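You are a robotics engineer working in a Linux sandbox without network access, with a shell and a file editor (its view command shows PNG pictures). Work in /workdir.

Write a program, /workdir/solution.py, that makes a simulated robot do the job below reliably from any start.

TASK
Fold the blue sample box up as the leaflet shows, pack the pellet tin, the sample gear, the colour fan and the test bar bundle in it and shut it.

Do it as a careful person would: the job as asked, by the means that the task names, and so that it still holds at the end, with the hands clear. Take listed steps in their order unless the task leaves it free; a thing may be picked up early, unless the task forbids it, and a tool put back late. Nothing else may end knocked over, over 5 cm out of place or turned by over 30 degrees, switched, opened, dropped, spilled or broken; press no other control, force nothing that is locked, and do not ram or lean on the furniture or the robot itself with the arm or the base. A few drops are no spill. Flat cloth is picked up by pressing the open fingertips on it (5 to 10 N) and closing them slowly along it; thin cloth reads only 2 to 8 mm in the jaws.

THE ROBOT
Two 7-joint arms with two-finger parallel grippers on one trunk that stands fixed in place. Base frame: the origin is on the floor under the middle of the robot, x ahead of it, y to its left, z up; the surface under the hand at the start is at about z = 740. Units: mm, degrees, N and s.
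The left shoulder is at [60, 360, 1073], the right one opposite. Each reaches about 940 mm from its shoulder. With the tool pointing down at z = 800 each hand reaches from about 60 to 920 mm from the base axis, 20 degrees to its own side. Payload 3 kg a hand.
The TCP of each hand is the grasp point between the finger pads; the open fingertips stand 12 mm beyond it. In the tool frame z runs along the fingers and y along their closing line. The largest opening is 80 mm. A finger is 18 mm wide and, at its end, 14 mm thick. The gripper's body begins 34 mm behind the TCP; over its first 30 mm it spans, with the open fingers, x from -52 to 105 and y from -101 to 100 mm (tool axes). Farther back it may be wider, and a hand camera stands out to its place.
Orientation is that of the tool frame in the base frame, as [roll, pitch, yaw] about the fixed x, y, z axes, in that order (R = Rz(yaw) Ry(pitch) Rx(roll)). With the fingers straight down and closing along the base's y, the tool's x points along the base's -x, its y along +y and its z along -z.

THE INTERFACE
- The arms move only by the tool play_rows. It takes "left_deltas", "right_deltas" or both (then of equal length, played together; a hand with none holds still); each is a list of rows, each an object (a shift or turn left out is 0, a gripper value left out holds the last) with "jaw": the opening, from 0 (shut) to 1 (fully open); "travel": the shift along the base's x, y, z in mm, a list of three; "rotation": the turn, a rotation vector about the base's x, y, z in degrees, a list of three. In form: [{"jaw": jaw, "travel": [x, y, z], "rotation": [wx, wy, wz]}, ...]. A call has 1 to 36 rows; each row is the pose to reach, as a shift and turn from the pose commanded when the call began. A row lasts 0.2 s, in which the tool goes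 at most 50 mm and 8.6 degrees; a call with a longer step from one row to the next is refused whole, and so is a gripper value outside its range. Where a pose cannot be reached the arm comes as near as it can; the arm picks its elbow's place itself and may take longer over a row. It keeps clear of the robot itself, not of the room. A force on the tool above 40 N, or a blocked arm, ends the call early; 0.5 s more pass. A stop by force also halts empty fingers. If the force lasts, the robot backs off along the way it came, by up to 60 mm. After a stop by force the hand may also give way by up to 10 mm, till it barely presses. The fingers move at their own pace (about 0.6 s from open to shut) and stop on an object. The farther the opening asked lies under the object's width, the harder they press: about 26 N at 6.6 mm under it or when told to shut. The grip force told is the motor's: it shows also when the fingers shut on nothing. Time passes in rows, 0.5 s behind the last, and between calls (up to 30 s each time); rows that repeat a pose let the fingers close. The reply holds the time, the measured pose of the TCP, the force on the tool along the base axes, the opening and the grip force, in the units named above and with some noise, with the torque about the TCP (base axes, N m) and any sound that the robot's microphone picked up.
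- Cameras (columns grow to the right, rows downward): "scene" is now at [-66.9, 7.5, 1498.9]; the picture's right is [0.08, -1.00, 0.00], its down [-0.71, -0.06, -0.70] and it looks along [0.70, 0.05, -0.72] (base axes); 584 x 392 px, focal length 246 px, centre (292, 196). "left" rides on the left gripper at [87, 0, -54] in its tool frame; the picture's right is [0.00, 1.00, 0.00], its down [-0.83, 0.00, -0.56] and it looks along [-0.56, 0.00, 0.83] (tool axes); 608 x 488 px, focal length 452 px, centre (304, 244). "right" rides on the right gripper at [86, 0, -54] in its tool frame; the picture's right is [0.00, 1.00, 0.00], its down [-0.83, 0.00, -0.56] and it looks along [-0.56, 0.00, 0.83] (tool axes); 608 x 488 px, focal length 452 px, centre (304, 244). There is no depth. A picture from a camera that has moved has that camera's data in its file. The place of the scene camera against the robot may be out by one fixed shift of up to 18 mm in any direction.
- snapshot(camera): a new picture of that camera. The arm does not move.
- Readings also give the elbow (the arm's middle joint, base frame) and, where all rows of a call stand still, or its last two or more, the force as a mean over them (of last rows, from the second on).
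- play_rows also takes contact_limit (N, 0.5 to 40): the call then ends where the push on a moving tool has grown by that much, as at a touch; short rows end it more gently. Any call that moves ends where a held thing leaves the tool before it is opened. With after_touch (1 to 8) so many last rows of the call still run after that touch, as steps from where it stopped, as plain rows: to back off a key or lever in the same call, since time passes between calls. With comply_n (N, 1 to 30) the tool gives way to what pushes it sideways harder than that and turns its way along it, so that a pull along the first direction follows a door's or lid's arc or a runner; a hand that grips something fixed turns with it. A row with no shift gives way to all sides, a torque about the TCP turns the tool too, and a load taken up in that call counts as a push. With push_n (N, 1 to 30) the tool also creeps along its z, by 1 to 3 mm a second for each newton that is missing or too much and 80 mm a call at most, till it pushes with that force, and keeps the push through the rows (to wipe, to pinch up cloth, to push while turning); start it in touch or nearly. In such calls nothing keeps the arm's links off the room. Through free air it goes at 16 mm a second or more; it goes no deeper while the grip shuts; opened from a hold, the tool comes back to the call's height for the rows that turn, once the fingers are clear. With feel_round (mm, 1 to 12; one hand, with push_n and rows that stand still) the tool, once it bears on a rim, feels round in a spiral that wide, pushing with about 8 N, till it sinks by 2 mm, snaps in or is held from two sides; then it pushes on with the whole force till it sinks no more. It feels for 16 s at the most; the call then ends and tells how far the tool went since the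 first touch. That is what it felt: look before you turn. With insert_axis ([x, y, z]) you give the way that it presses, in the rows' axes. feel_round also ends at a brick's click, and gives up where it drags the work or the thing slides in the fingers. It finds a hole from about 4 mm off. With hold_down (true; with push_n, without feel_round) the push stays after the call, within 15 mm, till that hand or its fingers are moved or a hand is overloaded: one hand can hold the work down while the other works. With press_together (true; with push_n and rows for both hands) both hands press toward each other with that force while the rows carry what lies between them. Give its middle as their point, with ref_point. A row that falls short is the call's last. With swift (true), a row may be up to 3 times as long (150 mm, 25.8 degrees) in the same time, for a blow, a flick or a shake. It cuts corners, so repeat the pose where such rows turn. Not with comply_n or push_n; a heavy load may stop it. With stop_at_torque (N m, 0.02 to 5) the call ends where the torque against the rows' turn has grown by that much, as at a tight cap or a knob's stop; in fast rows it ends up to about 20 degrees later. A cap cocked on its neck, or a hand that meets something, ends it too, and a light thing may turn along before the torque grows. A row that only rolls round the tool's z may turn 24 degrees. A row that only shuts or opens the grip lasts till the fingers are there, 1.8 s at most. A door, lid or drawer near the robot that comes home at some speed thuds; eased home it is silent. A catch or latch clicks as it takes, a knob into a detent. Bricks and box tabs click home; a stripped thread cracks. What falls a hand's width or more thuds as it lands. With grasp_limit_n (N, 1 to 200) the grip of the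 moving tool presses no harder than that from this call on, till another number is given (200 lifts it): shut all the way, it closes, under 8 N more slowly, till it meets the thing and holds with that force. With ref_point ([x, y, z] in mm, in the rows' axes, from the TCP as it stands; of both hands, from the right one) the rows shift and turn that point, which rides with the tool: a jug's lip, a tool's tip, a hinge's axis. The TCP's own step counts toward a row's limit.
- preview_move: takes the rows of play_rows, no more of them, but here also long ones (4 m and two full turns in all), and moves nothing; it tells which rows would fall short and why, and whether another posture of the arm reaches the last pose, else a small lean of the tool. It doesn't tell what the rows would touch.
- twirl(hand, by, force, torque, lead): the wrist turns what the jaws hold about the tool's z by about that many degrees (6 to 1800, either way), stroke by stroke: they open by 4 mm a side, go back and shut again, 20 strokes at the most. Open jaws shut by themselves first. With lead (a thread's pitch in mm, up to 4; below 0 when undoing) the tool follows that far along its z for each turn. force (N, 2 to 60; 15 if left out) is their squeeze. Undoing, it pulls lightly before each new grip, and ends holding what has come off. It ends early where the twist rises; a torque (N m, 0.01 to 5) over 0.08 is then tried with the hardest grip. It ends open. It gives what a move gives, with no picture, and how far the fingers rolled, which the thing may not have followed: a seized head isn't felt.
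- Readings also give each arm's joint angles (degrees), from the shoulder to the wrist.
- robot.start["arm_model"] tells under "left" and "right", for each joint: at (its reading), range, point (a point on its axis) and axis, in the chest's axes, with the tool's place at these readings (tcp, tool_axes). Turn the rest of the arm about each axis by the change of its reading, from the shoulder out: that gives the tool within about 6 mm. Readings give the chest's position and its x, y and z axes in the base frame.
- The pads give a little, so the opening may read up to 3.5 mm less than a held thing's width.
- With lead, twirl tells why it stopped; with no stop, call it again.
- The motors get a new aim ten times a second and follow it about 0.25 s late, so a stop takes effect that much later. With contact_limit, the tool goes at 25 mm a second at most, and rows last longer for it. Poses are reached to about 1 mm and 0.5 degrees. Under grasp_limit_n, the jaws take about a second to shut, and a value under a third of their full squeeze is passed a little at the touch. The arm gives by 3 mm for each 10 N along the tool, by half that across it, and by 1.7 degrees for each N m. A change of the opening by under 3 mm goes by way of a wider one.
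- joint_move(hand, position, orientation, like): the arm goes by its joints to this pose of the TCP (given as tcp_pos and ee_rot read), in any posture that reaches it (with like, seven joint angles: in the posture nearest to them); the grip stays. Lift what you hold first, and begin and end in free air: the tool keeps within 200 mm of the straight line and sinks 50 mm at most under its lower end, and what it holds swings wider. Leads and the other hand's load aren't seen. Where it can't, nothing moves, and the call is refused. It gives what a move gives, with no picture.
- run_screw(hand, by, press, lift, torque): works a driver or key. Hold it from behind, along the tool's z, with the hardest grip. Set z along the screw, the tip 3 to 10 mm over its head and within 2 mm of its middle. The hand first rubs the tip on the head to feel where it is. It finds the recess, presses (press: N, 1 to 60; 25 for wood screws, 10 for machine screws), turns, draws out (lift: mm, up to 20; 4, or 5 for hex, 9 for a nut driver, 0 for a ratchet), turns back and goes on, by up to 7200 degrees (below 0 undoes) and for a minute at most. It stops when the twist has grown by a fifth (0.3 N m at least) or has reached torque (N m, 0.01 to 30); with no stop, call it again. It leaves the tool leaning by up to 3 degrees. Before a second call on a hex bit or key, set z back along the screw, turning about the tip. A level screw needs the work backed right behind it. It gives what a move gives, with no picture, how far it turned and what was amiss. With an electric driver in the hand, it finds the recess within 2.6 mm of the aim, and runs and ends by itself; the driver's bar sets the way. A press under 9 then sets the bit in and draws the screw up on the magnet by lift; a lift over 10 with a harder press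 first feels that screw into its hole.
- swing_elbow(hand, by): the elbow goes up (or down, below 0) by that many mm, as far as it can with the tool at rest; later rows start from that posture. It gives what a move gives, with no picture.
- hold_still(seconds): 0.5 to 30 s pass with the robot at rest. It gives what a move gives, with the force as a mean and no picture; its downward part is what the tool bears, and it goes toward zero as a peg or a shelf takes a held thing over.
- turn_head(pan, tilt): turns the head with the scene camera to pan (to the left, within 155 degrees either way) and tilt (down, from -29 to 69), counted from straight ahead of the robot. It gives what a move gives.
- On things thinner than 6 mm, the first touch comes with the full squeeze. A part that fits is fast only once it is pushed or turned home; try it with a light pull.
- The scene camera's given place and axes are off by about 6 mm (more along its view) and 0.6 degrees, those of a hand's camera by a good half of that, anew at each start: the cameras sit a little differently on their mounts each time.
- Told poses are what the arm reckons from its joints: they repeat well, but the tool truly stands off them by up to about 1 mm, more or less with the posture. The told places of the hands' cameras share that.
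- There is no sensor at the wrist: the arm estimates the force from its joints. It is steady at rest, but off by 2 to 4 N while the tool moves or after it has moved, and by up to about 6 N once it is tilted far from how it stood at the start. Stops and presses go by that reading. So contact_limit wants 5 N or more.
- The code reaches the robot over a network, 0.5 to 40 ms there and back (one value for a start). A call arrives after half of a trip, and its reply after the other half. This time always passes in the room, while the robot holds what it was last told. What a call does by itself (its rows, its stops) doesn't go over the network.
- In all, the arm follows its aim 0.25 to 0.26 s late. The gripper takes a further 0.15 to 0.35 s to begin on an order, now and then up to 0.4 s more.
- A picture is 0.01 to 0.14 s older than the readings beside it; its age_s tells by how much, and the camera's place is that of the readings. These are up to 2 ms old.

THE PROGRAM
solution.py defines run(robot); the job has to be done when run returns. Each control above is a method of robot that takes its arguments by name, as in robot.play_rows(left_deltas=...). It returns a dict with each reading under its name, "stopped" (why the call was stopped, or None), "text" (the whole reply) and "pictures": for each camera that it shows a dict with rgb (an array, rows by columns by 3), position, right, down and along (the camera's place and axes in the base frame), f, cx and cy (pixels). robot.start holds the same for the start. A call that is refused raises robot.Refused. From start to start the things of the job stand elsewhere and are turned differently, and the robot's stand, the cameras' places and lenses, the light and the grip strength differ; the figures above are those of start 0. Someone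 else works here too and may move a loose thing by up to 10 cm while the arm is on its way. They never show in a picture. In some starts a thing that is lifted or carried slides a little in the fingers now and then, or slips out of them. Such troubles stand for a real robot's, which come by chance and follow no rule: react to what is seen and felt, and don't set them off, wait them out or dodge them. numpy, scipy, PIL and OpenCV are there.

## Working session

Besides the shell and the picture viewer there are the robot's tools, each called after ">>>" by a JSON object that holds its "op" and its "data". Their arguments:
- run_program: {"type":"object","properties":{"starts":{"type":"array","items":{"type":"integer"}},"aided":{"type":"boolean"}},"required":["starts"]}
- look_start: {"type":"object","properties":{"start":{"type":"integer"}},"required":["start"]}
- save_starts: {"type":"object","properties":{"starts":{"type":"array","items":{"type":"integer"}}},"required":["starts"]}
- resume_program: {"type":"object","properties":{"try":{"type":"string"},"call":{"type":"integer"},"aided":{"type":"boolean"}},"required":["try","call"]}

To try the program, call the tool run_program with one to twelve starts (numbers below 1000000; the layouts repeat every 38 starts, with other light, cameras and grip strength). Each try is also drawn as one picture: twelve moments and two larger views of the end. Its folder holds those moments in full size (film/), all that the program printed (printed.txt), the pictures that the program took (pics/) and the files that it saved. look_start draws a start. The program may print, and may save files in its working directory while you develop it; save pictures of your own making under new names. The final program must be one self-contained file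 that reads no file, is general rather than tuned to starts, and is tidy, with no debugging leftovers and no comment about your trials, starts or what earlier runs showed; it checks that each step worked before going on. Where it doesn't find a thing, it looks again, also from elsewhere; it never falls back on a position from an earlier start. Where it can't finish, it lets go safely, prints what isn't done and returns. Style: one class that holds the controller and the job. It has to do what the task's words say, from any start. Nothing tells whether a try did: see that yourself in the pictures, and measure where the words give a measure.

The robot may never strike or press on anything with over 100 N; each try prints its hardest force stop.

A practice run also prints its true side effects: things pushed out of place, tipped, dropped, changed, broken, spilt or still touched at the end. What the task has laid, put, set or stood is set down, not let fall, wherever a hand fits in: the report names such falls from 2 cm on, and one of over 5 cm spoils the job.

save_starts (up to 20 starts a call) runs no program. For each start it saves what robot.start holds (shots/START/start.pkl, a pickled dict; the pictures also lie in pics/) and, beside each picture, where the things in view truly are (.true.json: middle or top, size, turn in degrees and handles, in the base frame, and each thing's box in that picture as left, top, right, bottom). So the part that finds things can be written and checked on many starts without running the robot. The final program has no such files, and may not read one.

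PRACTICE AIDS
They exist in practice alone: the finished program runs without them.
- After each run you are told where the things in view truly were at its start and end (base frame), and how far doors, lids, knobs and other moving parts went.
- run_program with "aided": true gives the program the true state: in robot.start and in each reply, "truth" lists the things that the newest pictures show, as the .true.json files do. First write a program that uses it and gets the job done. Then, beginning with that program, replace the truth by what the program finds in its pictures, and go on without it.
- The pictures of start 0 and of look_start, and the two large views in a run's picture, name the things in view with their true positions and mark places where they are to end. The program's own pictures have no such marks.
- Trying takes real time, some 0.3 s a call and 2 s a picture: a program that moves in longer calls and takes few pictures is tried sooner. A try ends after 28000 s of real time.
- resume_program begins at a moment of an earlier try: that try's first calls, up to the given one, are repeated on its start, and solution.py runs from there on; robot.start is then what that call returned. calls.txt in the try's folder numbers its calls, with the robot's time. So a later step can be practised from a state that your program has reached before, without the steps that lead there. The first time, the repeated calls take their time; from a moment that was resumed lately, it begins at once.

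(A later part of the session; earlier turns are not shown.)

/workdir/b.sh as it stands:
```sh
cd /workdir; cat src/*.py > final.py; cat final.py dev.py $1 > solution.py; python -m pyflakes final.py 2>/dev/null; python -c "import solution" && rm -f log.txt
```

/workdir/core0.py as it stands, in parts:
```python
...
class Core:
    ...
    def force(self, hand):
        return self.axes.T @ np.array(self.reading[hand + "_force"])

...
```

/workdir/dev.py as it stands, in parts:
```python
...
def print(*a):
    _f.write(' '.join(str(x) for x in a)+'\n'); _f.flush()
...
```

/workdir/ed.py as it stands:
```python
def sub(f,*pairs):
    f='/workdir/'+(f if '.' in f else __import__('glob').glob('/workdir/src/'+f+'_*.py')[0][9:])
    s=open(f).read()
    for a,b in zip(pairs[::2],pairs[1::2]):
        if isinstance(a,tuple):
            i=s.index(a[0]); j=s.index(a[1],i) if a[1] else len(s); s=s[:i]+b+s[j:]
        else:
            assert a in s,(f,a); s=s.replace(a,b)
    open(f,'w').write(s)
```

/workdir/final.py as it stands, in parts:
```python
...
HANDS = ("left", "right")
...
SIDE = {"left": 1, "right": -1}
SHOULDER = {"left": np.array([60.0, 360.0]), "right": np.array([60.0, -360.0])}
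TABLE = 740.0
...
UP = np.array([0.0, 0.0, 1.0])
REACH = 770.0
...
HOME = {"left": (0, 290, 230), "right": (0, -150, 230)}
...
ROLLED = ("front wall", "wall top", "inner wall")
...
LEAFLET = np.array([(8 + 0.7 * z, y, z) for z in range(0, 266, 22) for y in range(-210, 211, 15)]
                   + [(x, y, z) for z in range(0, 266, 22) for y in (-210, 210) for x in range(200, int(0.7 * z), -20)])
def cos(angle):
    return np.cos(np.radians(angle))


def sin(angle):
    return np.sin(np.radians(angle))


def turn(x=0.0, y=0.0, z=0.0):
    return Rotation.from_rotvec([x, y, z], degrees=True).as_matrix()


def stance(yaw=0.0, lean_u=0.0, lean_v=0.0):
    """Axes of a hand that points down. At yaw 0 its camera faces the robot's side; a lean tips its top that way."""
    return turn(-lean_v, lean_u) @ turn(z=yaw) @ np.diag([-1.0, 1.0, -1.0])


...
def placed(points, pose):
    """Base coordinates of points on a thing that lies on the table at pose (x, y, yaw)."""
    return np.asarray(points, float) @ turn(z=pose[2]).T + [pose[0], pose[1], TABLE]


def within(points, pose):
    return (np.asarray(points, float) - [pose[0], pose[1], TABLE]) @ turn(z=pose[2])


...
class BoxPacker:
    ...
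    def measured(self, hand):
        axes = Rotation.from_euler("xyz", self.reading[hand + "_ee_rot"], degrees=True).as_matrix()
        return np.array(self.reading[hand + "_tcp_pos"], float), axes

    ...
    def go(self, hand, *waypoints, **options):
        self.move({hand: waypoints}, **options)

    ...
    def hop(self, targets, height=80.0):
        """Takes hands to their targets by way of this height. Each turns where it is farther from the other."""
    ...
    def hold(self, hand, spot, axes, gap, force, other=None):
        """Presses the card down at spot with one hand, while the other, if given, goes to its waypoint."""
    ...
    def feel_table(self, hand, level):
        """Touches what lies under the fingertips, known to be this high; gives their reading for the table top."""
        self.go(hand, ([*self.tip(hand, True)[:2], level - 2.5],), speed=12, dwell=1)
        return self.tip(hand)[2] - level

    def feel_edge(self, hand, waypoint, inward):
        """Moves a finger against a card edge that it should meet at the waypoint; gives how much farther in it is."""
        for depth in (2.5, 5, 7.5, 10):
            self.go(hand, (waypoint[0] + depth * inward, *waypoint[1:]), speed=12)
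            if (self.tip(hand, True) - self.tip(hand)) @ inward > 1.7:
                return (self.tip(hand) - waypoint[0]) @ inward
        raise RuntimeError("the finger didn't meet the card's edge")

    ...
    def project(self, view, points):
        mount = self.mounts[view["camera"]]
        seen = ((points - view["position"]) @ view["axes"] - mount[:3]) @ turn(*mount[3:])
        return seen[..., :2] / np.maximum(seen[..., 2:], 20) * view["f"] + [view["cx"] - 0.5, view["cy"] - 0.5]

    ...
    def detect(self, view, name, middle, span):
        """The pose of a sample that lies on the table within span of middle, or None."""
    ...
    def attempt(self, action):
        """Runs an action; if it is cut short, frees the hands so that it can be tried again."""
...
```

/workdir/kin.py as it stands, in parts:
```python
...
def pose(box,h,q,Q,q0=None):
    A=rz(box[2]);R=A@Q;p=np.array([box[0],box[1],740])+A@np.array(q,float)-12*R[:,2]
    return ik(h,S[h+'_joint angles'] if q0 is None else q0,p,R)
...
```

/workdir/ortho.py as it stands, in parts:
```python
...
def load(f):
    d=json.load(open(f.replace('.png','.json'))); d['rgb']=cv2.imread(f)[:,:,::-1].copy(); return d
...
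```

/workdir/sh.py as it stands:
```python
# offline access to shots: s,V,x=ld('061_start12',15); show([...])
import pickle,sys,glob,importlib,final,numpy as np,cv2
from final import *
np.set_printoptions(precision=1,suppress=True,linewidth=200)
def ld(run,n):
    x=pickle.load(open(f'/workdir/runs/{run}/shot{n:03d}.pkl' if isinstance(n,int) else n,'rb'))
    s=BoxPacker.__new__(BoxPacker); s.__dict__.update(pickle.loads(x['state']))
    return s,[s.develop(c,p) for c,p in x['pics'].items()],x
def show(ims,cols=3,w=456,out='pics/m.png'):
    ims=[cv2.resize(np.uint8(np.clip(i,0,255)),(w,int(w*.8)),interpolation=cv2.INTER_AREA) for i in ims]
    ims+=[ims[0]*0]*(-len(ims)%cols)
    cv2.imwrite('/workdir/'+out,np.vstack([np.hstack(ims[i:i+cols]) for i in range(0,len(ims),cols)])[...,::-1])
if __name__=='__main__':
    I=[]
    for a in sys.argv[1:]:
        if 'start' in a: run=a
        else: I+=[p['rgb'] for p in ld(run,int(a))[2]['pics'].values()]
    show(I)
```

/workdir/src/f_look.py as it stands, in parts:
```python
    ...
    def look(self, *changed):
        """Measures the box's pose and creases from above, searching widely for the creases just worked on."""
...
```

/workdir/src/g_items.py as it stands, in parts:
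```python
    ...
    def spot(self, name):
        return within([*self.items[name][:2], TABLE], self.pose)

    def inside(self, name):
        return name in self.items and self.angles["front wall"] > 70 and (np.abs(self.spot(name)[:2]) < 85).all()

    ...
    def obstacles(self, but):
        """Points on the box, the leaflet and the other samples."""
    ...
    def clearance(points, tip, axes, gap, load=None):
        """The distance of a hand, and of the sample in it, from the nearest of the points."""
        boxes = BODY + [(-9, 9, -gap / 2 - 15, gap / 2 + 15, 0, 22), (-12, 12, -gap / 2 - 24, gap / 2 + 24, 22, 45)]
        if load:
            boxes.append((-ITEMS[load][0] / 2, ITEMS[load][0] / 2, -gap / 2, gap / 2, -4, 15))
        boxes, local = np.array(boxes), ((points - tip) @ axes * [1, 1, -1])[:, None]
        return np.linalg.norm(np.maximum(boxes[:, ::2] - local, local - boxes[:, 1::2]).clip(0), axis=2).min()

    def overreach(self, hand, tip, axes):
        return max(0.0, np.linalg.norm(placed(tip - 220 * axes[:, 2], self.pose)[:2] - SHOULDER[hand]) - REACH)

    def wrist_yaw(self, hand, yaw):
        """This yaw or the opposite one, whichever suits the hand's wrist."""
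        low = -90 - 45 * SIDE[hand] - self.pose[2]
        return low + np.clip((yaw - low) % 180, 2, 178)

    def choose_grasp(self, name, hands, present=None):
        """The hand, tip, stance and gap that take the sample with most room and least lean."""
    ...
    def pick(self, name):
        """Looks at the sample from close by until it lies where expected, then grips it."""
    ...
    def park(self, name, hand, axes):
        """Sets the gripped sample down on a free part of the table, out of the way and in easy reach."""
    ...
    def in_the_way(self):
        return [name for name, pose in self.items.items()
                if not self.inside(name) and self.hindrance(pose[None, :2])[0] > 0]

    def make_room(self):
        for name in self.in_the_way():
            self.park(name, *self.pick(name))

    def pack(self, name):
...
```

```bash
cd /workdir; awk '/^SURVEY/,/^LOOK 114/' runs/063_start7/log.txt | cut -c1-150 | head -100
```

```text
SURVEY 620.9,-89.9,0.8 box -0.4,2.0,0.2 q0.93 table 379,-651,1079,655 leaflet 823,-52,-16 work 523,10,3  tin(486,-383,43) gear(639,-358,0)  fan(445,11
    11 22s r[-235.0,-266.9,478.0]F[0,-0,-0]g80 box -0.5,2.1,0.2
    12 25s l[-174.5,202.5,204.6]F[0,1,-0]g80 box -0.5,2.1,0.2
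    14 27s l[-173.2,200.1,79.5]F[0,-1,-1]g56 box -0.5,2.1,0.2
    16 31s l[-176.6,215.6,38.9]F[0,1,-1]g56 box -0.5,2.1,0.2
    18 34s l[-175.4,198.7,205.3]F[-0,2,-1]g80 box -0.5,2.1,0.2
    20 37s l[-174.0,199.4,34.0]F[-0,0,-1]g56 box -0.5,2.1,0.2
    21 38s l[-173.6,199.3,14.5]F[1,1,1]g56 box -0.5,2.1,0.2
    22 40s l[-173.6,200.0,16.7]F[-2,2,7]g0 box -0.5,2.1,0.2
    23 42s l[-173.6,200.0,16.8]F[0,1,-0]g14 box -0.5,2.1,0.2
    24 43s l[-173.2,200.1,94.2]F[1,0,-2]g14 box -0.5,2.1,0.2
Interrupted: the fingers missed the colour fan
    25 48s l[-0.3,289.7,229.6]F[1,2,-1]g80 r[-0.3,-149.8,229.7]F[-1,-0,1]g80 box -0.4,2.0,0.2
   joint_move left [-27.8, 15.4, 45.7, 118.0, -13.6, 51.7, -64.0] [1.3, 11.2, 15.1, 118.4, -3.1, 50.5, -71.3]
   joint_move right [-4.5, 10.9, 17.1, 119.0, -4.0, 50.7, -76.0] [-10.4, 11.3, 23.2, 119.0, -5.7, 50.8, -74.9]
LOOK 30 51s 621.0,-89.7,0.8 box -0.5,1.8,0.2 q0.91
    31 55s r[-235.1,-266.9,477.9]F[-2,-1,1]g80 box -0.6,1.9,0.2
    32 58s l[-150.8,197.2,204.6]F[1,1,-0]g80 box -0.6,1.9,0.2
    34 60s l[-149.5,198.8,79.7]F[0,3,-0]g56 box -0.6,1.9,0.2
    36 62s l[-148.9,197.4,39.3]F[1,1,1]g56 box -0.6,1.9,0.2
    38 64s l[-149.8,198.1,204.6]F[1,-1,-1]g80 box -0.6,1.9,0.2
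    40 67s l[-148.9,198.0,35.1]F[1,1,-0]g56 box -0.6,1.9,0.2
    41 68s l[-149.2,198.2,15.2]F[1,-1,-1]g56 box -0.6,1.9,0.2
    42 70s l[-149.1,197.8,17.1]F[-0,1,5]g0 box 7.6,0.7,-2.9
    43 72s l[-149.2,197.9,17.4]F[0,0,-1]g14 box 7.7,0.8,-2.9
    44 73s l[-149.5,198.2,94.8]F[0,1,-1]g14 box 7.7,0.8,-2.9
Interrupted: the fingers missed the colour fan
    45 78s l[0.5,290.5,229.9]F[-1,0,-0]g80 r[0.1,-149.6,229.7]F[1,-2,1]g80 box 7.6,0.7,-3.0
   joint_move left [-21.2, 13.9, 38.6, 118.1, -11.2, 51.2, -65.9] [1.4, 11.4, 15.1, 118.1, -4.0, 50.9, -70.7]
LOOK 49 80s 629.2,-90.7,-2.4 box -0.7,1.8,0.1 q0.91
    50 84s l[-257.8,440.9,477.4]F[-1,2,-0]g80 box -0.7,1.9,0.1
    51 88s r[21.1,-267.3,193.7]F[-0,-0,2]g80 box -0.7,1.9,0.1
    53 90s r[20.1,-266.4,68.8]F[-0,1,0]g68 box -0.7,1.9,0.1
    55 92s r[21.1,-266.0,27.6]F[2,0,1]g68 box -0.7,1.9,0.1
    57 94s r[20.4,-267.2,192.9]F[-1,-1,1]g80 box -0.7,1.9,0.1
    59 98s r[20.6,-266.6,23.4]F[-2,1,1]g68 box -0.7,1.9,0.1
    60 99s r[20.4,-266.3,4.1]F[0,-0,3]g68 box -0.7,1.9,0.1
    61 100s r[20.3,-266.3,4.0]F[-0,-0,2]g46 box -0.7,1.9,0.1
PICK right g46.1 lean0 61 sample gear 21,-267 true 23,-266,8
    62 103s r[20.8,-300.3,12.4]F[1,-0,2]g46 box -0.7,1.9,0.1
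    63 104s r[20.7,-299.9,4.0]F[1,-1,2]g46 box -0.7,1.9,0.1
    64 105s r[20.6,-299.9,4.0]F[1,-1,2]g60 box -0.7,1.9,0.1
    65 106s r[20.7,-300.5,84.2]F[-0,0,0]g60 box -0.7,1.9,0.1
PUT 66 sample gear 20,-302 true 22,-300,8
    67 110s r[-228.4,-278.4,477.9]F[-1,-2,0]g80 box -0.3,1.7,0.4
    68 114s l[-147.5,190.8,205.0]F[1,-1,-1]g80 box -0.6,1.9,0.2
    70 116s l[-146.8,191.0,79.1]F[-1,1,-1]g56 box -0.6,1.9,0.2
    72 118s l[-146.1,191.3,38.5]F[-0,1,-0]g56 box -0.6,1.9,0.2
    74 120s l[-146.5,190.9,204.2]F[1,1,-1]g80 box -0.6,1.9,0.2
    76 123s l[-147.0,191.5,35.1]F[0,-1,-2]g56 box -0.6,1.9,0.2
    77 124s l[-146.6,191.5,15.2]F[-0,1,-1]g56 box -0.6,1.9,0.2
    78 126s l[-146.4,190.8,18.1]F[-1,2,6]g0 box 9.3,-1.0,-3.1
    79 128s l[-146.5,190.8,18.5]F[1,2,-1]g14 box 9.3,-1.0,-3.1
    80 129s l[-146.9,191.5,94.8]F[-1,0,0]g14 box 9.3,-1.0,-3.1
Interrupted: the fingers missed the colour fan
    81 134s l[0.4,290.0,230.6]F[1,-0,1]g80 r[-0.5,-149.6,230.6]F[-1,-1,2]g80 box 9.2,-1.0,-3.1
   joint_move right [3.7, 10.4, 8.5, 119.0, -1.8, 50.7, -74.3] [-12.7, 11.4, 25.6, 119.0, -6.2, 50.9, -71.3]
LOOK 85 136s 638.9,-93.9,-5.7 box -0.7,1.8,0.2 q0.92
    86 140s r[-221.3,-289.7,477.9]F[0,-0,1]g80 box -0.7,1.8,0.2
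    87 142s l[-150.7,185.3,204.3]F[0,1,-1]g80 box -0.7,1.8,0.2
    89 144s l[-149.5,187.1,79.7]F[1,2,-1]g56 box -0.7,1.8,0.2
    91 146s l[-149.0,185.9,39.2]F[-1,1,-0]g56 box -0.7,1.8,0.2
    93 148s l[-149.5,186.2,204.0]F[1,2,0]g80 box -0.7,1.8,0.2
    95 151s l[-148.9,186.4,34.8]F[-1,-0,-1]g56 box -0.7,1.8,0.2
    96 153s l[-149.1,187.1,15.2]F[0,1,-2]g56 box -0.7,1.8,0.2
    97 154s l[-148.6,186.5,17.6]F[-1,1,4]g0 box 6.0,1.3,-2.7
    98 156s l[-148.9,186.3,17.8]F[0,1,-2]g14 box 6.0,1.3,-2.7
    99 158s l[-149.2,187.1,94.7]F[-0,1,-2]g14 box 6.0,1.3,-2.7
Interrupted: the fingers missed the colour fan
    100 163s l[0.7,290.6,229.6]F[0,1,-0]g80 r[0.3,-150.2,230.2]F[0,-2,1]g80 box 5.9,1.4,-2.7
   joint_move right [-4.3, 10.9, 16.5, 118.8, -3.8, 50.7, -70.2] [-12.6, 11.5, 25.1, 118.8, -6.1, 50.9, -68.6]
LOOK 104 164s 645.3,-95.1,-8.7 box -0.7,1.9,0.3 q0.92
    105 169s l[48.1,264.1,7.4]F[1,0,-1]g0 r[49.9,-134.1,6.6]F[-0,1,1]g0 box -0.6,1.9,0.3
    106 171s l[48.6,264.2,3.0]F[-0,-0,3]g0 box -0.6,1.9,0.3
  table 0.0
    107 172s r[49.7,-134.1,2.9]F[-1,-0,7]g0 box -0.6,1.9,0.3
  table -0.1
    108 174s l[102.1,315.1,9.9]F[-2,1,-1]g0 r[102.5,-162.4,8.7]F[-1,-0,0]g0 box -0.6,1.9,0.3
    109 175s l[98.0,311.0,1.6]F[-1,-0,0]g0 r[99.2,-158.4,1.2]F[-1,-2,1]g0 box -0.6,1.9,0.3
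    110 182s l[-103.8,410.3,1.0]F[-0,2,-1]g0 r[-8.0,-49.7,0.7]F[2,-3,1]g0 box -133.6,83.9,11.1
  > 111 heard: thud
    111 186s l[0.4,289.3,230.6]F[-0,1,-0]g80 r[-0.5,-150.2,229.9]F[1,-1,1]g80 box 5.6,-2.2,-0.5
LOOK 114 186s 529.2,6.3,2.3 box -0.3,1.8,0.2 q0.86
```

```bash
cd /workdir && python sh.py 063_start7 13 15 17 19 35 37; python - <<'E'
from sh import *
for n in (13,15,17,19,33,35,37):
    s,V,x=ld('063_start7',n); t=x['truth']['colour fan']; print(n,t['centre'],t['yaw'],t.get('tilt'),s.items['colour fan'],s.detect(V[0],'colour fan',s.items['colour fan'],150))
E
```

```text
13 [443.0, 110.0, 748.0] 88.0 0 [444.5 110.4  88.7] [444.9 108.4  87.3]
15 [443.0, 110.0, 748.0] 88.0 0 [444.9 108.4  87.3] [441.1 122.7  67.1]
17 [443.0, 110.0, 748.0] 88.0 0 [441.1 122.7  67.1] [442.5 106.1  89.1]
19 [443.0, 110.0, 748.0] 88.0 0 [442.5 106.1  89.1] [444.7 107.5  87.6]
33 [467.0, 108.0, 748.0] 86.0 0 [467.5 105.7  86.9] [468.9 106.3  86.6]
35 [467.0, 108.0, 748.0] 86.0 0 [468.9 106.3  86.6] None
37 [467.0, 108.0, 748.0] 86.0 0 [468.9 106.3  86.6] None
```

View /workdir/pics/m.png

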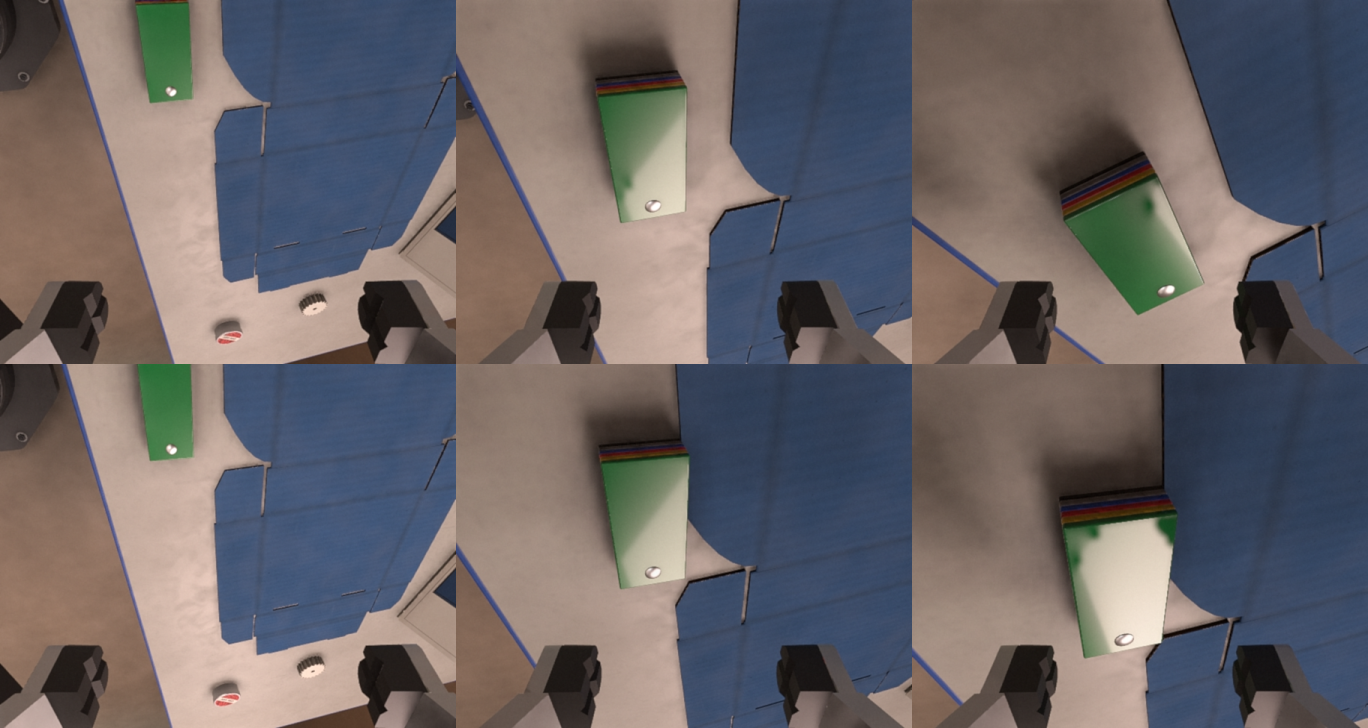

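```bash
cd /workdir && ls shots | tr '\n' ' '; cat t6.py | head -30; python - <<'E'
from sh import *
import json
for n in range(20):
    T={}
    for f in glob.glob(f'shots/{n}/pics/*.true.json'):
        j=json.load(open(f)); j=j if isinstance(j,list) else j.get('things',j.get('truth'))
        for t in j: T[t['name']]=t
    b=T['blue sample box']; p=np.r_[b['centre'][:2],b['yaw']]
    print(n,p,[round(np.linalg.norm(placed(c,p)[:2]-SHOULDER[h])) for h,c in (('right',(99,-158,0)),('left',(97,311,0)))],end=' | ')
E
python sh.py 063_start3 295 298 063_start4 277 280; grep SURVEY runs/063_start[34]/log.txt | cut -c1-230; awk '/^LOOK 292/,/^LOOK 307/' runs/063_start3/log.txt | cut -c1-120
```

```text
0 1 10 11 12 13 14 15 16 17 18 19 2 3 4 5 6 7 8 9 from off import *
import json
def err(p,t,n):
    if p is None: return '-'
    e=p[:2]-t['centre'][:2]; return f"({e[0]:.0f},{e[1]:.0f}"+(f",{(p[2]-t['yaw']+90)%180-90:.0f})" if ITEMS[n][0]>60 else ')')
for r in (15,5,11,16):
    l=L(f'055_start{r}'); i=[x['tag'] for x in l].index('cal'); T=l[i]['truth']; tp=tpose(T)
    s=new(); s.pose=np.array([600.,0,0]); vs=views(s,l[1]); t=time.time()
    s.search_box(vs[2],280,50); a=s.pose-tp; q=s.fit(vs,calibrate=True); b=s.pose-tp
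    s.fit(vs+views(s,l[i-1]),calibrate=True); s.find_table(vs[2]); ok=s.find_leaflet(vs)
    print(r,a,b,q,s.pose-tp,s.table.ravel(),ok,placed([104,0,0],s.leaflet)[:2]-T['leaflet']['centre'][:2],s.leaflet[2]-90-T['leaflet']['yaw'],time.time()-t)
    for n in ITEMS:
        print('  ',n,*[err(s.detect(v,n,s.table.mean(0),700),T[n],n) for v in vs],'|',*[err(s.detect(views(s,x)[0],n,T[n]['centre'],150),T[n],n) for x in l if n in x['tag']])
for r in range(20):
    st=pickle.load(open(f'shots/{r}/start.pkl','rb'));T={t['name']:t for f in glob.glob(f'shots/{r}/pics/*.true.json') for t in json.load(open(f))['things']}
    s=new(); s.pose=np.array([600.,0,0]); v=s.develop('scene',st['pictures']['scene']); s.search_box(v,280,50); s.find_table(v)
    print(r,np.round(s.pose-[*T['blue sample box']['centre'][:2],T['blue sample box']['yaw']]),s.table.ravel().round(),np.diff(s.table[:,1]).round(),s.find_leaflet([v]),s.leaflet.round(),*[err(s.detect(v,n,s.table.mean(0),700),T[n],n) for n in ITEMS])
0 [618.  35.  16.] [747, 566] | 1 [583. -43.  -9.] [614, 677] | 2 [ 649. -116.   22.] [752, 582] | 3 [680. -79.   5.] [744, 700] | 4 [ 537. -134.    4.] [592, 580] | 5 [676.  49.  12.] [795, 646] | 6 [547. -63.   3.] [611, 578] | 7 [620. -88.   1.] [672, 665] | 8 [711. -86.  26.] [828, 614] | 9 [683. -86.  24.] [796, 598] | 10 [583.  98. -14.] [645, 693] | 11 [584.   9.  31.] [747, 448] | 12 [558.  20.   7.] [659, 557] | 13 [609.  19.  31.] [774, 473] | 14 [561.  29.  16.] [692, 509] | 15 [615.  31.  10.] [725, 597] | 16 [503. 162.  -6.] [633, 581] | 17 [689.  29. -13.] [722, 795] | 18 [701. 100.  13.] [840, 669] | 19 [498. -16.  29.] [653, 376] | runs/063_start3/log.txt:SURVEY 680.1,-77.4,5.2 box -0.5,-1.6,-0.3 q0.93 table 480,-653,1180,656 leaflet 883,-61,5 work 595,10,3  tin(552,-293,-68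) gear(586,-381,0)  fan(760,393,25) ndle(883,210,-39) 2.2,-0.9,3.5,-0.1,0.3,-0.1 -2.0
runs/063_start4/log.txt:SURVEY 537.7,-135.3,3.9 box -0.5,1.3,0.1 q0.91 table 380,-702,1080,604 leaflet 781,-19,5 work 522,10,3  tin(826,-394,-28) gear(562,-463,0)  fan(525,295,33) ndle(818,238,-10) 1.6,1.6,-2.9,-0.2,0.4,-0.2 -2.4,
LOOK 292 619s 610.6,13.7,2.6 box -1.0,-2.7,-0.3 q0.71 NS=93/89 FS=95/91 NFE=90/90 FFE=93/90 NBE=91/92 FBE=92/91 FW=86/90
    293 623s r[-237.8,-363.0,477.6]F[-1,0,-2]g80 box -1.0,-2.7,-0.3
    294 626s l[282.5,185.2,201.5]F[1,-1,-0]g80 box -0.8,-2.7,-0.2
    296 630s l[-204.3,356.0,478.6]F[2,0,-0]g80 r[-237.5,-363.3,478.1]F[-1,0,1]g80 box -0.7,-2.6,-0.1
    297 632s l[-204.5,355.9,478.6]F[2,1,-1]g80 r[-237.3,-363.5,478.0]F[-1,1,0]g80 box -0.7,-2.6,-0.1
    301 633s l[-204.5,355.9,478.6]F[1,1,-1]g80 r[-237.3,-363.5,478.0]F[-2,0,-0]g80 box -0.7,-2.6,-0.1
Interrupted: the test bar bundle wasn't where it had been seen
    302 639s l[0.3,290.0,230.9]F[2,-1,-0]g80 r[0.1,-150.4,229.9]F[-2,0,-1]g80 box -1.0,-2.7,-0.3
   joint_move left [19.0, 5.0, -13.1, 126.4, 1.4, 48.6, -82.3] [-3.1, 4.9, 9.3, 126.4, -1.2, 48.7, -80.5]
   joint_move right [10.8, 14.6, 11.7, 113.4, -3.9, 52.3, -68.2] [3.7, 15.1, 19.3, 113.3, -6.5, 52.4, -66.4]
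LOOK 307 641s 610.5,13.4,2.6 box -1.0,-2.4,-0.3 q0.68 NS=93/89 FS=95/91 NFE=90/90 FFE=93/90 NBE=91/92 FBE=92/91 FW=86/90Traceback (most recent call last):
  File "/workdir/sh.py", line 17, in <module>
    else: I+=[p['rgb'] for p in ld(run,int(a))[2]['pics'].values()]
                                ~~^^^^^^^^^^^^
  File "/workdir/sh.py", line 6, in ld
    x=pickle.load(open(f'/workdir/runs/{run}/shot{n:03d}.pkl' if isinstance(n,int) else n,'rb'))
                  ~~~~^^^^^^^^^^^^^^^^^^^^^^^^^^^^^^^^^^^^^^^^^^^^^^^^^^^^^^^^^^^^^^^^^^^^^^^^^
FileNotFoundError: [Errno 2] No such file or directory: '/workdir/runs/063_start3/shot298.pkl'
```

```bash
cd /workdir && python - <<'E'
from sh import *
I=[]
for r,n in (('063_start3',295),('063_start4',331),('063_start14',312)):
    fs=sorted(glob.glob(f'runs/{r}/shot*.pkl')); f=[f for f in fs if int(f[-7:-4])>=n][0]
    s,V,x=ld('',f); v=V[0]; im=v['rgb'].copy()
    cv2.polylines(im,[cv2.convexHull(np.int32(s.project(v,placed(LEAFLET,s.leaflet))))],True,(255,0,0),2); I.append(im)
    t=x['truth']['test bar bundle']; print(f,t['centre'],t['size'],s.project(v,np.array(t['centre'])),within(t['centre'],s.leaflet))
show(I)
E
```

```text
runs/063_start3/shot295.pkl [882.0, 208.0, 748.0] [75.0, 18.0, 16.0] [208.  -21.5] [ 23.4 268.2   8. ]
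runs/063_start4/shot331.pkl [815.0, 240.0, 748.0] [75.0, 18.0, 16.0] [294.4 -48.4] [ 55.2 255.    8. ]
runs/063_start14/shot312.pkl [771.0, 377.0, 748.0] [75.0, 18.0, 16.0] [301.  112.5] [-45.2 443.4   8. ]
```

View /workdir/pics/m.png

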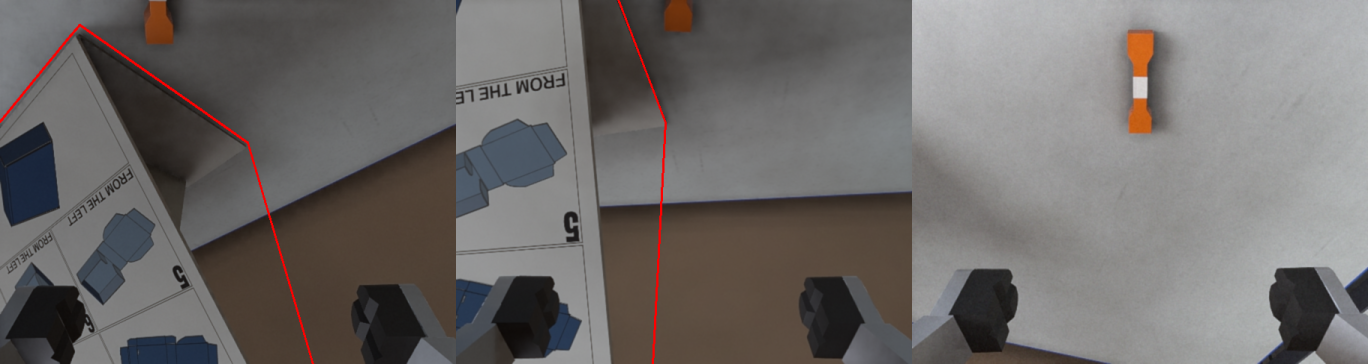

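```bash
cd /workdir && f=runs/063_start6/log.txt; awk '/^LOOK 143/,/^LOOK 172/' $f | cut -c1-130 | sed -n '5,16p'; awk '/^LOOK 219/,/^LOOK 234/' $f | cut -c1-140;  awk '/^LOOK 234/,/^LOOK 249/' $f | cut -c1-140 | sed -n '6,14p'; awk '/^LOOK 288/,/^LOOK 302/' $f | cut -c1-220;  awk '/^LOOK 403/,/^    421/' $f | cut -c1-220
```

```text
    147 319s r[49.4,-217.0,-0.7]F[2,-1,2]g0 box 1.4,1.2,0.1
  table -0.7
    148 320s r[50.0,-216.3,1.6]F[0,-1,-0]g0 box 1.4,1.2,0.1
    149 322s r[50.5,-209.1,1.5]F[3,-7,-0]g0 box 1.4,1.2,0.1
  edge -0.1 box 1.4,1.2,0.1
    150 322s r[50.8,-208.6,1.4]F[2,-8,1]g0 box 1.4,1.4,0.2
    151 325s r[50.3,-164.0,72.7]F[2,-1,-0]g0 box 1.5,2.3,0.3 FW=2
    152 330s r[50.0,-79.5,71.0]F[-1,1,-1]g0 box 1.5,2.3,0.3
    153 332s r[49.8,-192.0,77.6]F[3,0,3]g0 box 1.5,2.3,0.3
    154 332s r[50.3,-182.1,38.4]F[1,1,1]g0 box 1.6,2.3,0.4
    155 337s r[50.7,-87.5,47.5]F[2,1,-1]g39 box 1.7,2.3,0.4
  !!handgap 3
LOOK 219 473s near wing 562.0,9.3,4.8 box 1.0,0.6,0.1 q0.90 NS=93/90 FS=95/91 NFE=90/90 FFE=89/90 NBE=91/94 FBE=91/92 FW=88/90 WT=82/83 IW=9
    220 479s l[127.8,218.4,7.4]F[0,-0,1]g0 r[-44.6,194.9,10.6]F[1,0,-1]g80 box 1.1,0.5,0.1
    221 481s r[-45.0,194.4,4.9]F[3,-0,12]g80 box 0.9,0.6,0.1
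    222 482s r[-45.0,194.4,4.7]F[-0,-4,22]g80 box 0.9,0.6,0.1
    223 484s l[127.8,218.2,3.4]F[-0,1,5]g0 box 0.9,0.6,0.1
  table 0.4
    224 485s l[144.2,218.0,6.0]F[-0,-0,1]g0 box 0.9,0.6,0.1
    225 486s l[142.1,218.1,2.1]F[0,0,2]g0 box 0.9,0.6,0.1
    226 487s l[137.6,218.0,3.6]F[1,-1,4]g0 box 0.9,0.6,0.1
    227 488s l[134.6,217.6,3.6]F[2,-1,5]g0 box 0.9,0.6,0.1
    228 489s l[132.3,217.6,3.6]F[2,-1,5]g0 box 0.9,0.6,0.1
    229 490s l[129.4,218.1,3.5]F[2,-0,5]g0 box 0.9,0.6,0.1
Interrupted: the finger didn't meet the card's edge
    230 491s r[-45.0,194.4,5.4]F[3,-1,2]g80 box 0.9,0.6,0.1
    231 497s l[-0.3,289.9,230.0]F[0,-1,2]g80 r[0.1,-150.2,230.6]F[-0,-1,1]g80 box 0.9,0.6,0.1
LOOK 234 497s far wing 561.4,9.2,4.9 box 1.5,0.7,0.0 q0.89 NS=94/90 FS=95/91 NFE=90/90 FFE=89/90 NBE=91/94 FBE=91/92 FW=87/90 WT=82/83 IW=97
  table 0.5
    239 510s l[144.7,217.3,7.0]F[-0,0,2]g0 box 1.6,0.7,0.0
    240 511s l[142.4,217.3,2.7]F[-0,-1,2]g0 box 1.6,0.7,0.0
    241 512s l[136.4,217.1,3.5]F[2,0,2]g0 box 1.6,0.7,0.0
    242 513s l[133.6,218.2,3.6]F[2,0,3]g0 box 1.6,0.7,0.0
    243 514s l[131.2,218.0,3.5]F[2,-0,3]g0 box 1.6,0.7,0.0
    244 515s l[128.5,217.8,3.6]F[2,0,3]g0 box 1.6,0.7,0.0
Interrupted: the finger didn't meet the card's edge
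    245 516s r[-43.4,195.5,5.2]F[-1,-0,2]g80 box 1.6,0.7,0.0
LOOK 288 605s flap 561.6,10.3,5.4 box 1.3,0.5,0.0 q0.87 NS=94/90 FS=95/91 NFE=90/90 FFE=89/90 NBE=91/94 FBE=91/92 FW=87/90 WT=82/83 IW=97/96 FL=65/61 NW=100/96 FWi=101/97
    289 611s l[35.1,323.2,57.5]F[0,-2,1]g44 r[-91.1,-14.4,58.7]F[-0,1,1]g80 box 1.3,0.5,0.0
    290 613s r[-93.1,-15.6,51.4]F[2,-1,6]g80 box 1.0,0.5,-0.0
Interrupted: the card isn't where the holding hand came down
    291 613s r[-93.5,-15.4,51.6]F[0,-1,2]g80 box 0.9,0.6,0.0
    292 618s l[-0.2,290.4,230.5]F[-1,-0,1]g80 r[-0.4,-150.4,229.9]F[1,-1,1]g80 box 0.9,0.6,0.0
LOOK 295 618s back wall 561.2,10.3,5.3 box 1.2,0.6,0.1 q0.87 NS=94/90 FS=95/91 NFE=90/90 FFE=89/90 NBE=91/94 FBE=91/92 FW=87/90 WT=82/83 IW=97/96 FL=65/61 NW=100/96 FWi=101/97
    296 624s l[35.2,323.1,57.1]F[0,-1,1]g44 r[-92.2,-14.7,59.3]F[1,-1,-0]g80 box 1.2,0.6,0.1
    297 626s r[-91.9,-15.2,51.7]F[2,-0,7]g80 box 0.7,0.6,-0.0
Interrupted: the card isn't where the holding hand came down
    298 627s r[-91.1,-15.0,52.0]F[0,0,2]g80 box 1.0,0.6,0.1
    299 632s l[-0.2,289.8,230.0]F[1,-0,1]g80 r[0.5,-150.2,230.3]F[-1,1,-2]g80 box 1.0,0.6,0.0
LOOK 302 632s back wall 561.3,10.3,5.2 box 0.9,0.6,0.1 q0.88 NS=94/90 FS=95/91 NFE=90/90 FFE=89/90 NBE=91/94 FBE=91/92 FW=87/90 WT=82/83 IW=97/96 FL=64/61 NW=100/96 FWi=102/97
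LOOK 403 828s 554.7,7.2,3.7 box 1.3,0.8,0.1 q0.80 NS=93/89 FS=95/91 NFE=90/90 FFE=89/90 NBE=91/94 FBE=91/92 FW=87/90 WT=82/83 IW=97/96 BW=39/39 FL=61/60 NW=100/96 FWi=101/97
    404 831s r[0.2,-85.1,61.2]F[3,1,0]g80 box 1.2,0.8,0.1
    405 833s r[-0.6,-85.8,52.9]F[2,-1,9]g80 box 1.2,0.8,0.1
Interrupted: the card isn't where the holding hand came down
    406 836s l[0.3,290.3,229.8]F[-1,2,3]g80 r[-0.2,-150.3,229.7]F[0,-3,0]g80 box 1.3,0.8,0.1
   joint_move right [-24.0, 9.4, 48.2, 124.5, -9.2, 49.5, -64.0] [-10.9, 7.6, 34.8, 124.6, -5.7, 49.2, -66.5]
LOOK 410 837s lid 555.1,7.6,3.6 box 0.9,0.4,0.2 q0.64 NS=93/89 FS=95/91 NFE=90/90 FFE=89/90 NBE=91/94 FBE=91/92 FW=87/90 WT=82/83 IW=97/96 BW=23/39 LID=20/-0 FL=55/60 NW=99/96 FWi=100/97
    411 841s r[0.1,-85.6,60.5]F[0,-1,0]g80 box 0.9,0.4,0.2
    412 842s r[0.1,-85.7,53.1]F[2,-2,7]g80 box 0.9,0.4,0.2
Interrupted: the card isn't where the holding hand came down
    413 846s l[-0.2,289.8,229.9]F[1,-1,2]g80 r[0.4,-149.7,230.0]F[1,-2,1]g80 box 1.0,0.4,0.1
   joint_move right [-24.1, 9.7, 48.5, 124.2, -9.6, 49.7, -63.5] [-10.5, 7.8, 34.5, 124.3, -5.8, 49.5, -66.2]
LOOK 417 847s lid 554.2,7.6,3.6 box 1.8,0.3,0.1 q0.67 NS=93/89 FS=94/91 NFE=90/90 FFE=89/90 NBE=91/94 FBE=91/92 FW=88/90 WT=82/83 IW=97/96 BW=23/39 LID=21/-0 FL=50/60 NW=100/96 FWi=99/97
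    418 850s r[-0.6,-85.3,60.1]F[0,1,1]g80 box 1.8,0.3,0.1
    419 852s r[0.2,-85.1,53.8]F[2,0,7]g80 box 1.8,0.3,0.1
    420 853s r[0.1,-85.0,53.5]F[1,-1,20]g80 box 1.8,0.3,0.2
    421 855s l[-0.3,358.7,112.5]F[1,-2,2]g0 box 1.8,0.3,0.2
```

```bash
cd /workdir && python - <<'E'
from ed import sub
sub('b',
'''([there[0], *here[1:]], axes, gap)''','''([there[0], here[1], min(here[2], 280)], axes, gap)''',
'''        self.hop({hand: (HOME[hand], stance(-90 * SIDE[hand]), 80) for hand in HANDS}, np.clip(top + 30, 110, 225))
''','''        self.hop({hand: (HOME[hand] - [1.5 * self.overreach(hand, HOME[hand], stance()), 0, 0],
                         stance(-90 * SIDE[hand]), 80) for hand in HANDS}, np.clip(top + 30, 110, 225))
''',
'''    def play(self''','''    def overreach(self, hand, tip, axes):
        return max(0.0, np.linalg.norm(placed(tip - 220 * axes[:, 2], self.pose)[:2] - SHOULDER[hand]) - REACH)

    def play(self''',
'''UP * (np.abs(axes[2, :2]) @ [8.7, 14 + gap / 2])''','''UP * sag(axes, gap)''',
'0.6 * force[2]','0.7 * force[2]','abs(sunk) > 2.5','not -2.5 < sunk < 4.2',
'''level - 2.5],), speed=12, dwell=1)''','''level + sag(self.aim[hand][1]) - 3],), speed=12, dwell=1)''',
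'''        for depth in (2.5, 5, 7.5, 10):''','''        self.aim[hand] = self.measured(hand)
        for depth in (2.5, 5, 7.5, 10):''')
sub('a','''HOME = {"left": (0, 290, 230), "right": (0, -150, 230)}''','''HOME = {"left": np.array([0, 290, 230]), "right": np.array([0, -150, 230])}''',
'''def placed(''','''def sag(axes, gap=0.0):
    """How far the fingertips' lowest corner lies under the middle between them."""
    return np.abs(axes[2, :2]) @ [8.7, 14 + gap / 2]


def placed(''')
sub('g',('    def overreach','    def wrist_yaw'),'',
'''        return np.concatenate(points)
''','''        points = np.concatenate(points)
        return points[points[:, 2] > 4]
''',
('        points, gap = self.obstacles(name), width + 22','        return min(grasps'),
'''        points, gap, lie = self.obstacles(name), width + 22, self.items[name][2] - self.pose[2]
        holds = [(yaw, 0, 0) for yaw in range(0, 180, 15)]
        if length > 1.5 * width:
            holds = list(product([lie], (0, -18, 18), (0, -24, 24)))
        grasps = []
        for hand, (yaw, askew, offset), lean in product(hands, holds, (0, 8, 16, 24)):
            toward = within([*SHOULDER[hand], TABLE], self.pose) - self.spot(name)
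            yaw = self.wrist_yaw(hand, yaw + askew)
            axes = stance(yaw, *lean * toward[:2] / np.linalg.norm(toward))
            level = 13 if self.inside(name) else 4.5 + sag(axes, width)
            tip = self.spot(name) + [offset * cos(lie), offset * sin(lie), level]
            room = min(self.clearance(points, tip + back, axes, gap)
                       for back in (0, 50 * UP, 100 * UP, -65 * axes[:, 2], -130 * axes[:, 2]))
            uneven = max(0, abs(axes[2, 1]) * (14 + width) - 6)
            cost = (lean / 2 + abs(askew) / 1.5 + abs(offset) / 2 + 15 * uneven + self.overreach(hand, tip, axes)
                    + np.linalg.norm(toward) / 30 + abs(yaw + 30 * SIDE[hand]) / 60 - 12 * np.sqrt(min(room, 20)))
            cost += 0 if present is None else 8 * np.abs(axes - present[1]).max() + np.linalg.norm(tip - present[0]) / 9
            grasps.append((cost, hand, tip, axes, gap))
''',
'''(tip + height * UP, axes, 80 if height > 100 else gap)}, height if still else 280)''','''(tip - height * axes[:, 2], axes, 80 if height > 100 else gap)}, 0 if still else 280)''',
'''self.choose_grasp(name, [hand], axes)''','''self.choose_grasp(name, [hand], before)''',
'''        if -axes[2, 2] < cos(4):''','''        if -axes[2, 2] < cos(4) or np.linalg.norm((self.tip(hand) - self.spot(name))[:2]) > 10:''')
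sub('h',
('        self.hop({hand: (corners[hand] * [0.5','        for hand in HANDS:\n            corners'),
'''        axes = {hand: min((stance(0, -lean) for lean in (0, 8, 16, 24)), key=partial(self.overreach, hand, corners[hand]))
                for hand in HANDS}
        self.hop({hand: (corners[hand] * [0.5, 0.85, 0] + 11 * UP, axes[hand], 0) for hand in HANDS})
''',
'stance(pose[2] - self.pose[2]))','turn(z=pose[2] - self.pose[2]) @ axes[hand])',
'-1.5, 0.6)','-1.5, 0.4)',
('    def roll_front','        self.go("right", *starmap(outer, [(-58'),
'''    @staticmethod
    def outer(v, z, lean=0.0, gap=0.0):
        """A waypoint that puts the outside of the leading finger this far behind the front wall's crease."""
        axes = stance(0, 0, -lean)
        return np.array([50, v - 86.5, z]) - axes[:, 1] * (14 + gap / 2), axes, gap

    def hold_floor(self, other):
        self.hold("left", (-20, 46, 3), stance(-15, 12, 26), 0, (0, -2, -20), other)

    def rolled(self):
        return sum(self.angles[name] for name in ROLLED)

    def raise_front(self):
        """Prises the front wall up by its edge and bends it against the ears, so that it stays half raised."""
        outer = self.outer
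        self.hold_floor(outer(-116, 7))
        table = self.feel_table("right", 0) + 0.3
        self.go("right", outer(-116, table + 0.6), speed=12, dwell=1)
        edge = self.feel_edge("right", outer(-108.5, table + 0.3), np.array([0, 1, 0])) if self.rolled() < 10 else 0
        self.go("right", outer(edge - 104.5, table), speed=12)
        self.go("right", *[outer(edge + (bent / 25 - 104.5) * cos(bent), table + (104.5 - bent / 25) * sin(bent),
                                 0.6 * bent) for bent in (4, 8, 15, 22, 30, 40, 50)], speed=50)
        self.go("right", *[outer(edge + v, z, lean) for v, z, lean in
                           ((-51, 86, 33), (-35, 88, 38), (-18, 86, 43), (4, 81, 46), (18, 78, 36))], speed=40, dwell=5)
        self.go("right", *starmap(outer, [(5, 98, 36), (-50, 110, 36), (-95, 110, 36)]), speed=120)

    def lock_front(self):
        """Rolls the inner wall over the ears and pinches it until its tabs lock."""
        def inner(v, z, lean, gap, tilt=0.0):
            axes = stance(0, tilt, -lean)
            return np.array([50, v - 86.5, z]) + axes[:, 1] * gap / 2, axes, gap

        outer = self.outer
        self.hold_floor(outer(-105, 60, 36))
        self.go("right", outer(-85, 45, 36), speed=120)
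''')
sub('i','''            ("locking the front wall", self.roll_front, ("front wall",), self.locked),
''','''            ("raising the front wall", self.raise_front, ("front wall",), lambda: self.rolled() > 38),
            ("locking the front wall", self.lock_front, ("front wall",), self.locked),
''',
'''                    for _ in range(4):
                        if self.in_the_way() and not name.startswith("packing"):
                            self.attempt(self.make_room)
                            self.look()
''','''                    if not name.startswith("packing"):
                        self.make_room()
''')
sub('g',('    def make_room','    def pack(self'),'''    def make_room(self):
        for _ in range(5):
            if not self.in_the_way():
                return
            for name in self.in_the_way():
                self.attempt(lambda: self.park(name, *self.pick(name)))
            self.look()
        raise RuntimeError("the samples couldn't be moved out of the way")

''')
E
./b.sh; grep -h "edge" runs/06[23]*/log.txt | awk '{print $2}' | tr '\n' ' '; for f in runs/06[23]*/log.txt; do grep -B1 -h "^  edge" $f | grep -A1 -- "-2[01][0-9]\." | grep edge; done | cut -c3-30 | tr '\n' ';'
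```

```text
-0.6 0.7 -0.0 -0.4 -0.2 0.7 1.0 0.5 -0.2 0.5 -0.3 0.0 1.7 -0.1 0.4 1.4 -0.3 -0.0 -0.8 -0.7 0.1 -1.3 0.5 -0.4 2.5 0.7 -0.1 1.3 0.0 0.5 0.4 -0.6 0.7 -0.1 0.2 1.3 0.6 -0.6 0.3 -1.7 0.6 -0.3 3.0 -0.5 0.1 0.7 -1.1 1.7 0.3 0.5 -0.2 0.6 -0.3 0.5 1.1 1.4 -1.1 -0.1 0.2 0.9 the the -0.6 0.4 -0.6 0.3 2.9 5.3 -1.2 1.6 -0.6 edge -0.0 box -1.0,0.3,0.2;edge -0.4 box -0.7,-0.4,-0.0;edge 0.5 box 0.5,0.5,-0.0;edge 1.4 box -0.1,1.8,0.1;edge -1.3 box -0.5,-1.1,-0.1;edge 1.3 box 0.7,0.8,0.1;edge -0.1 box -0.7,0.6,-0.1;edge -1.7 box -0.3,-1.6,-0.3;edge 0.7 box -0.4,1.1,0.3;edge 0.6 box 0.7,0.3,-0.0;edge -0.1 box 1.4,1.2,0.1;edge 0.2 box 1.1,1.2,0.2;edge 2.9 box -0.5,2.4,0.3;edge 5.3 box -0.2,2.9,0.3;
```

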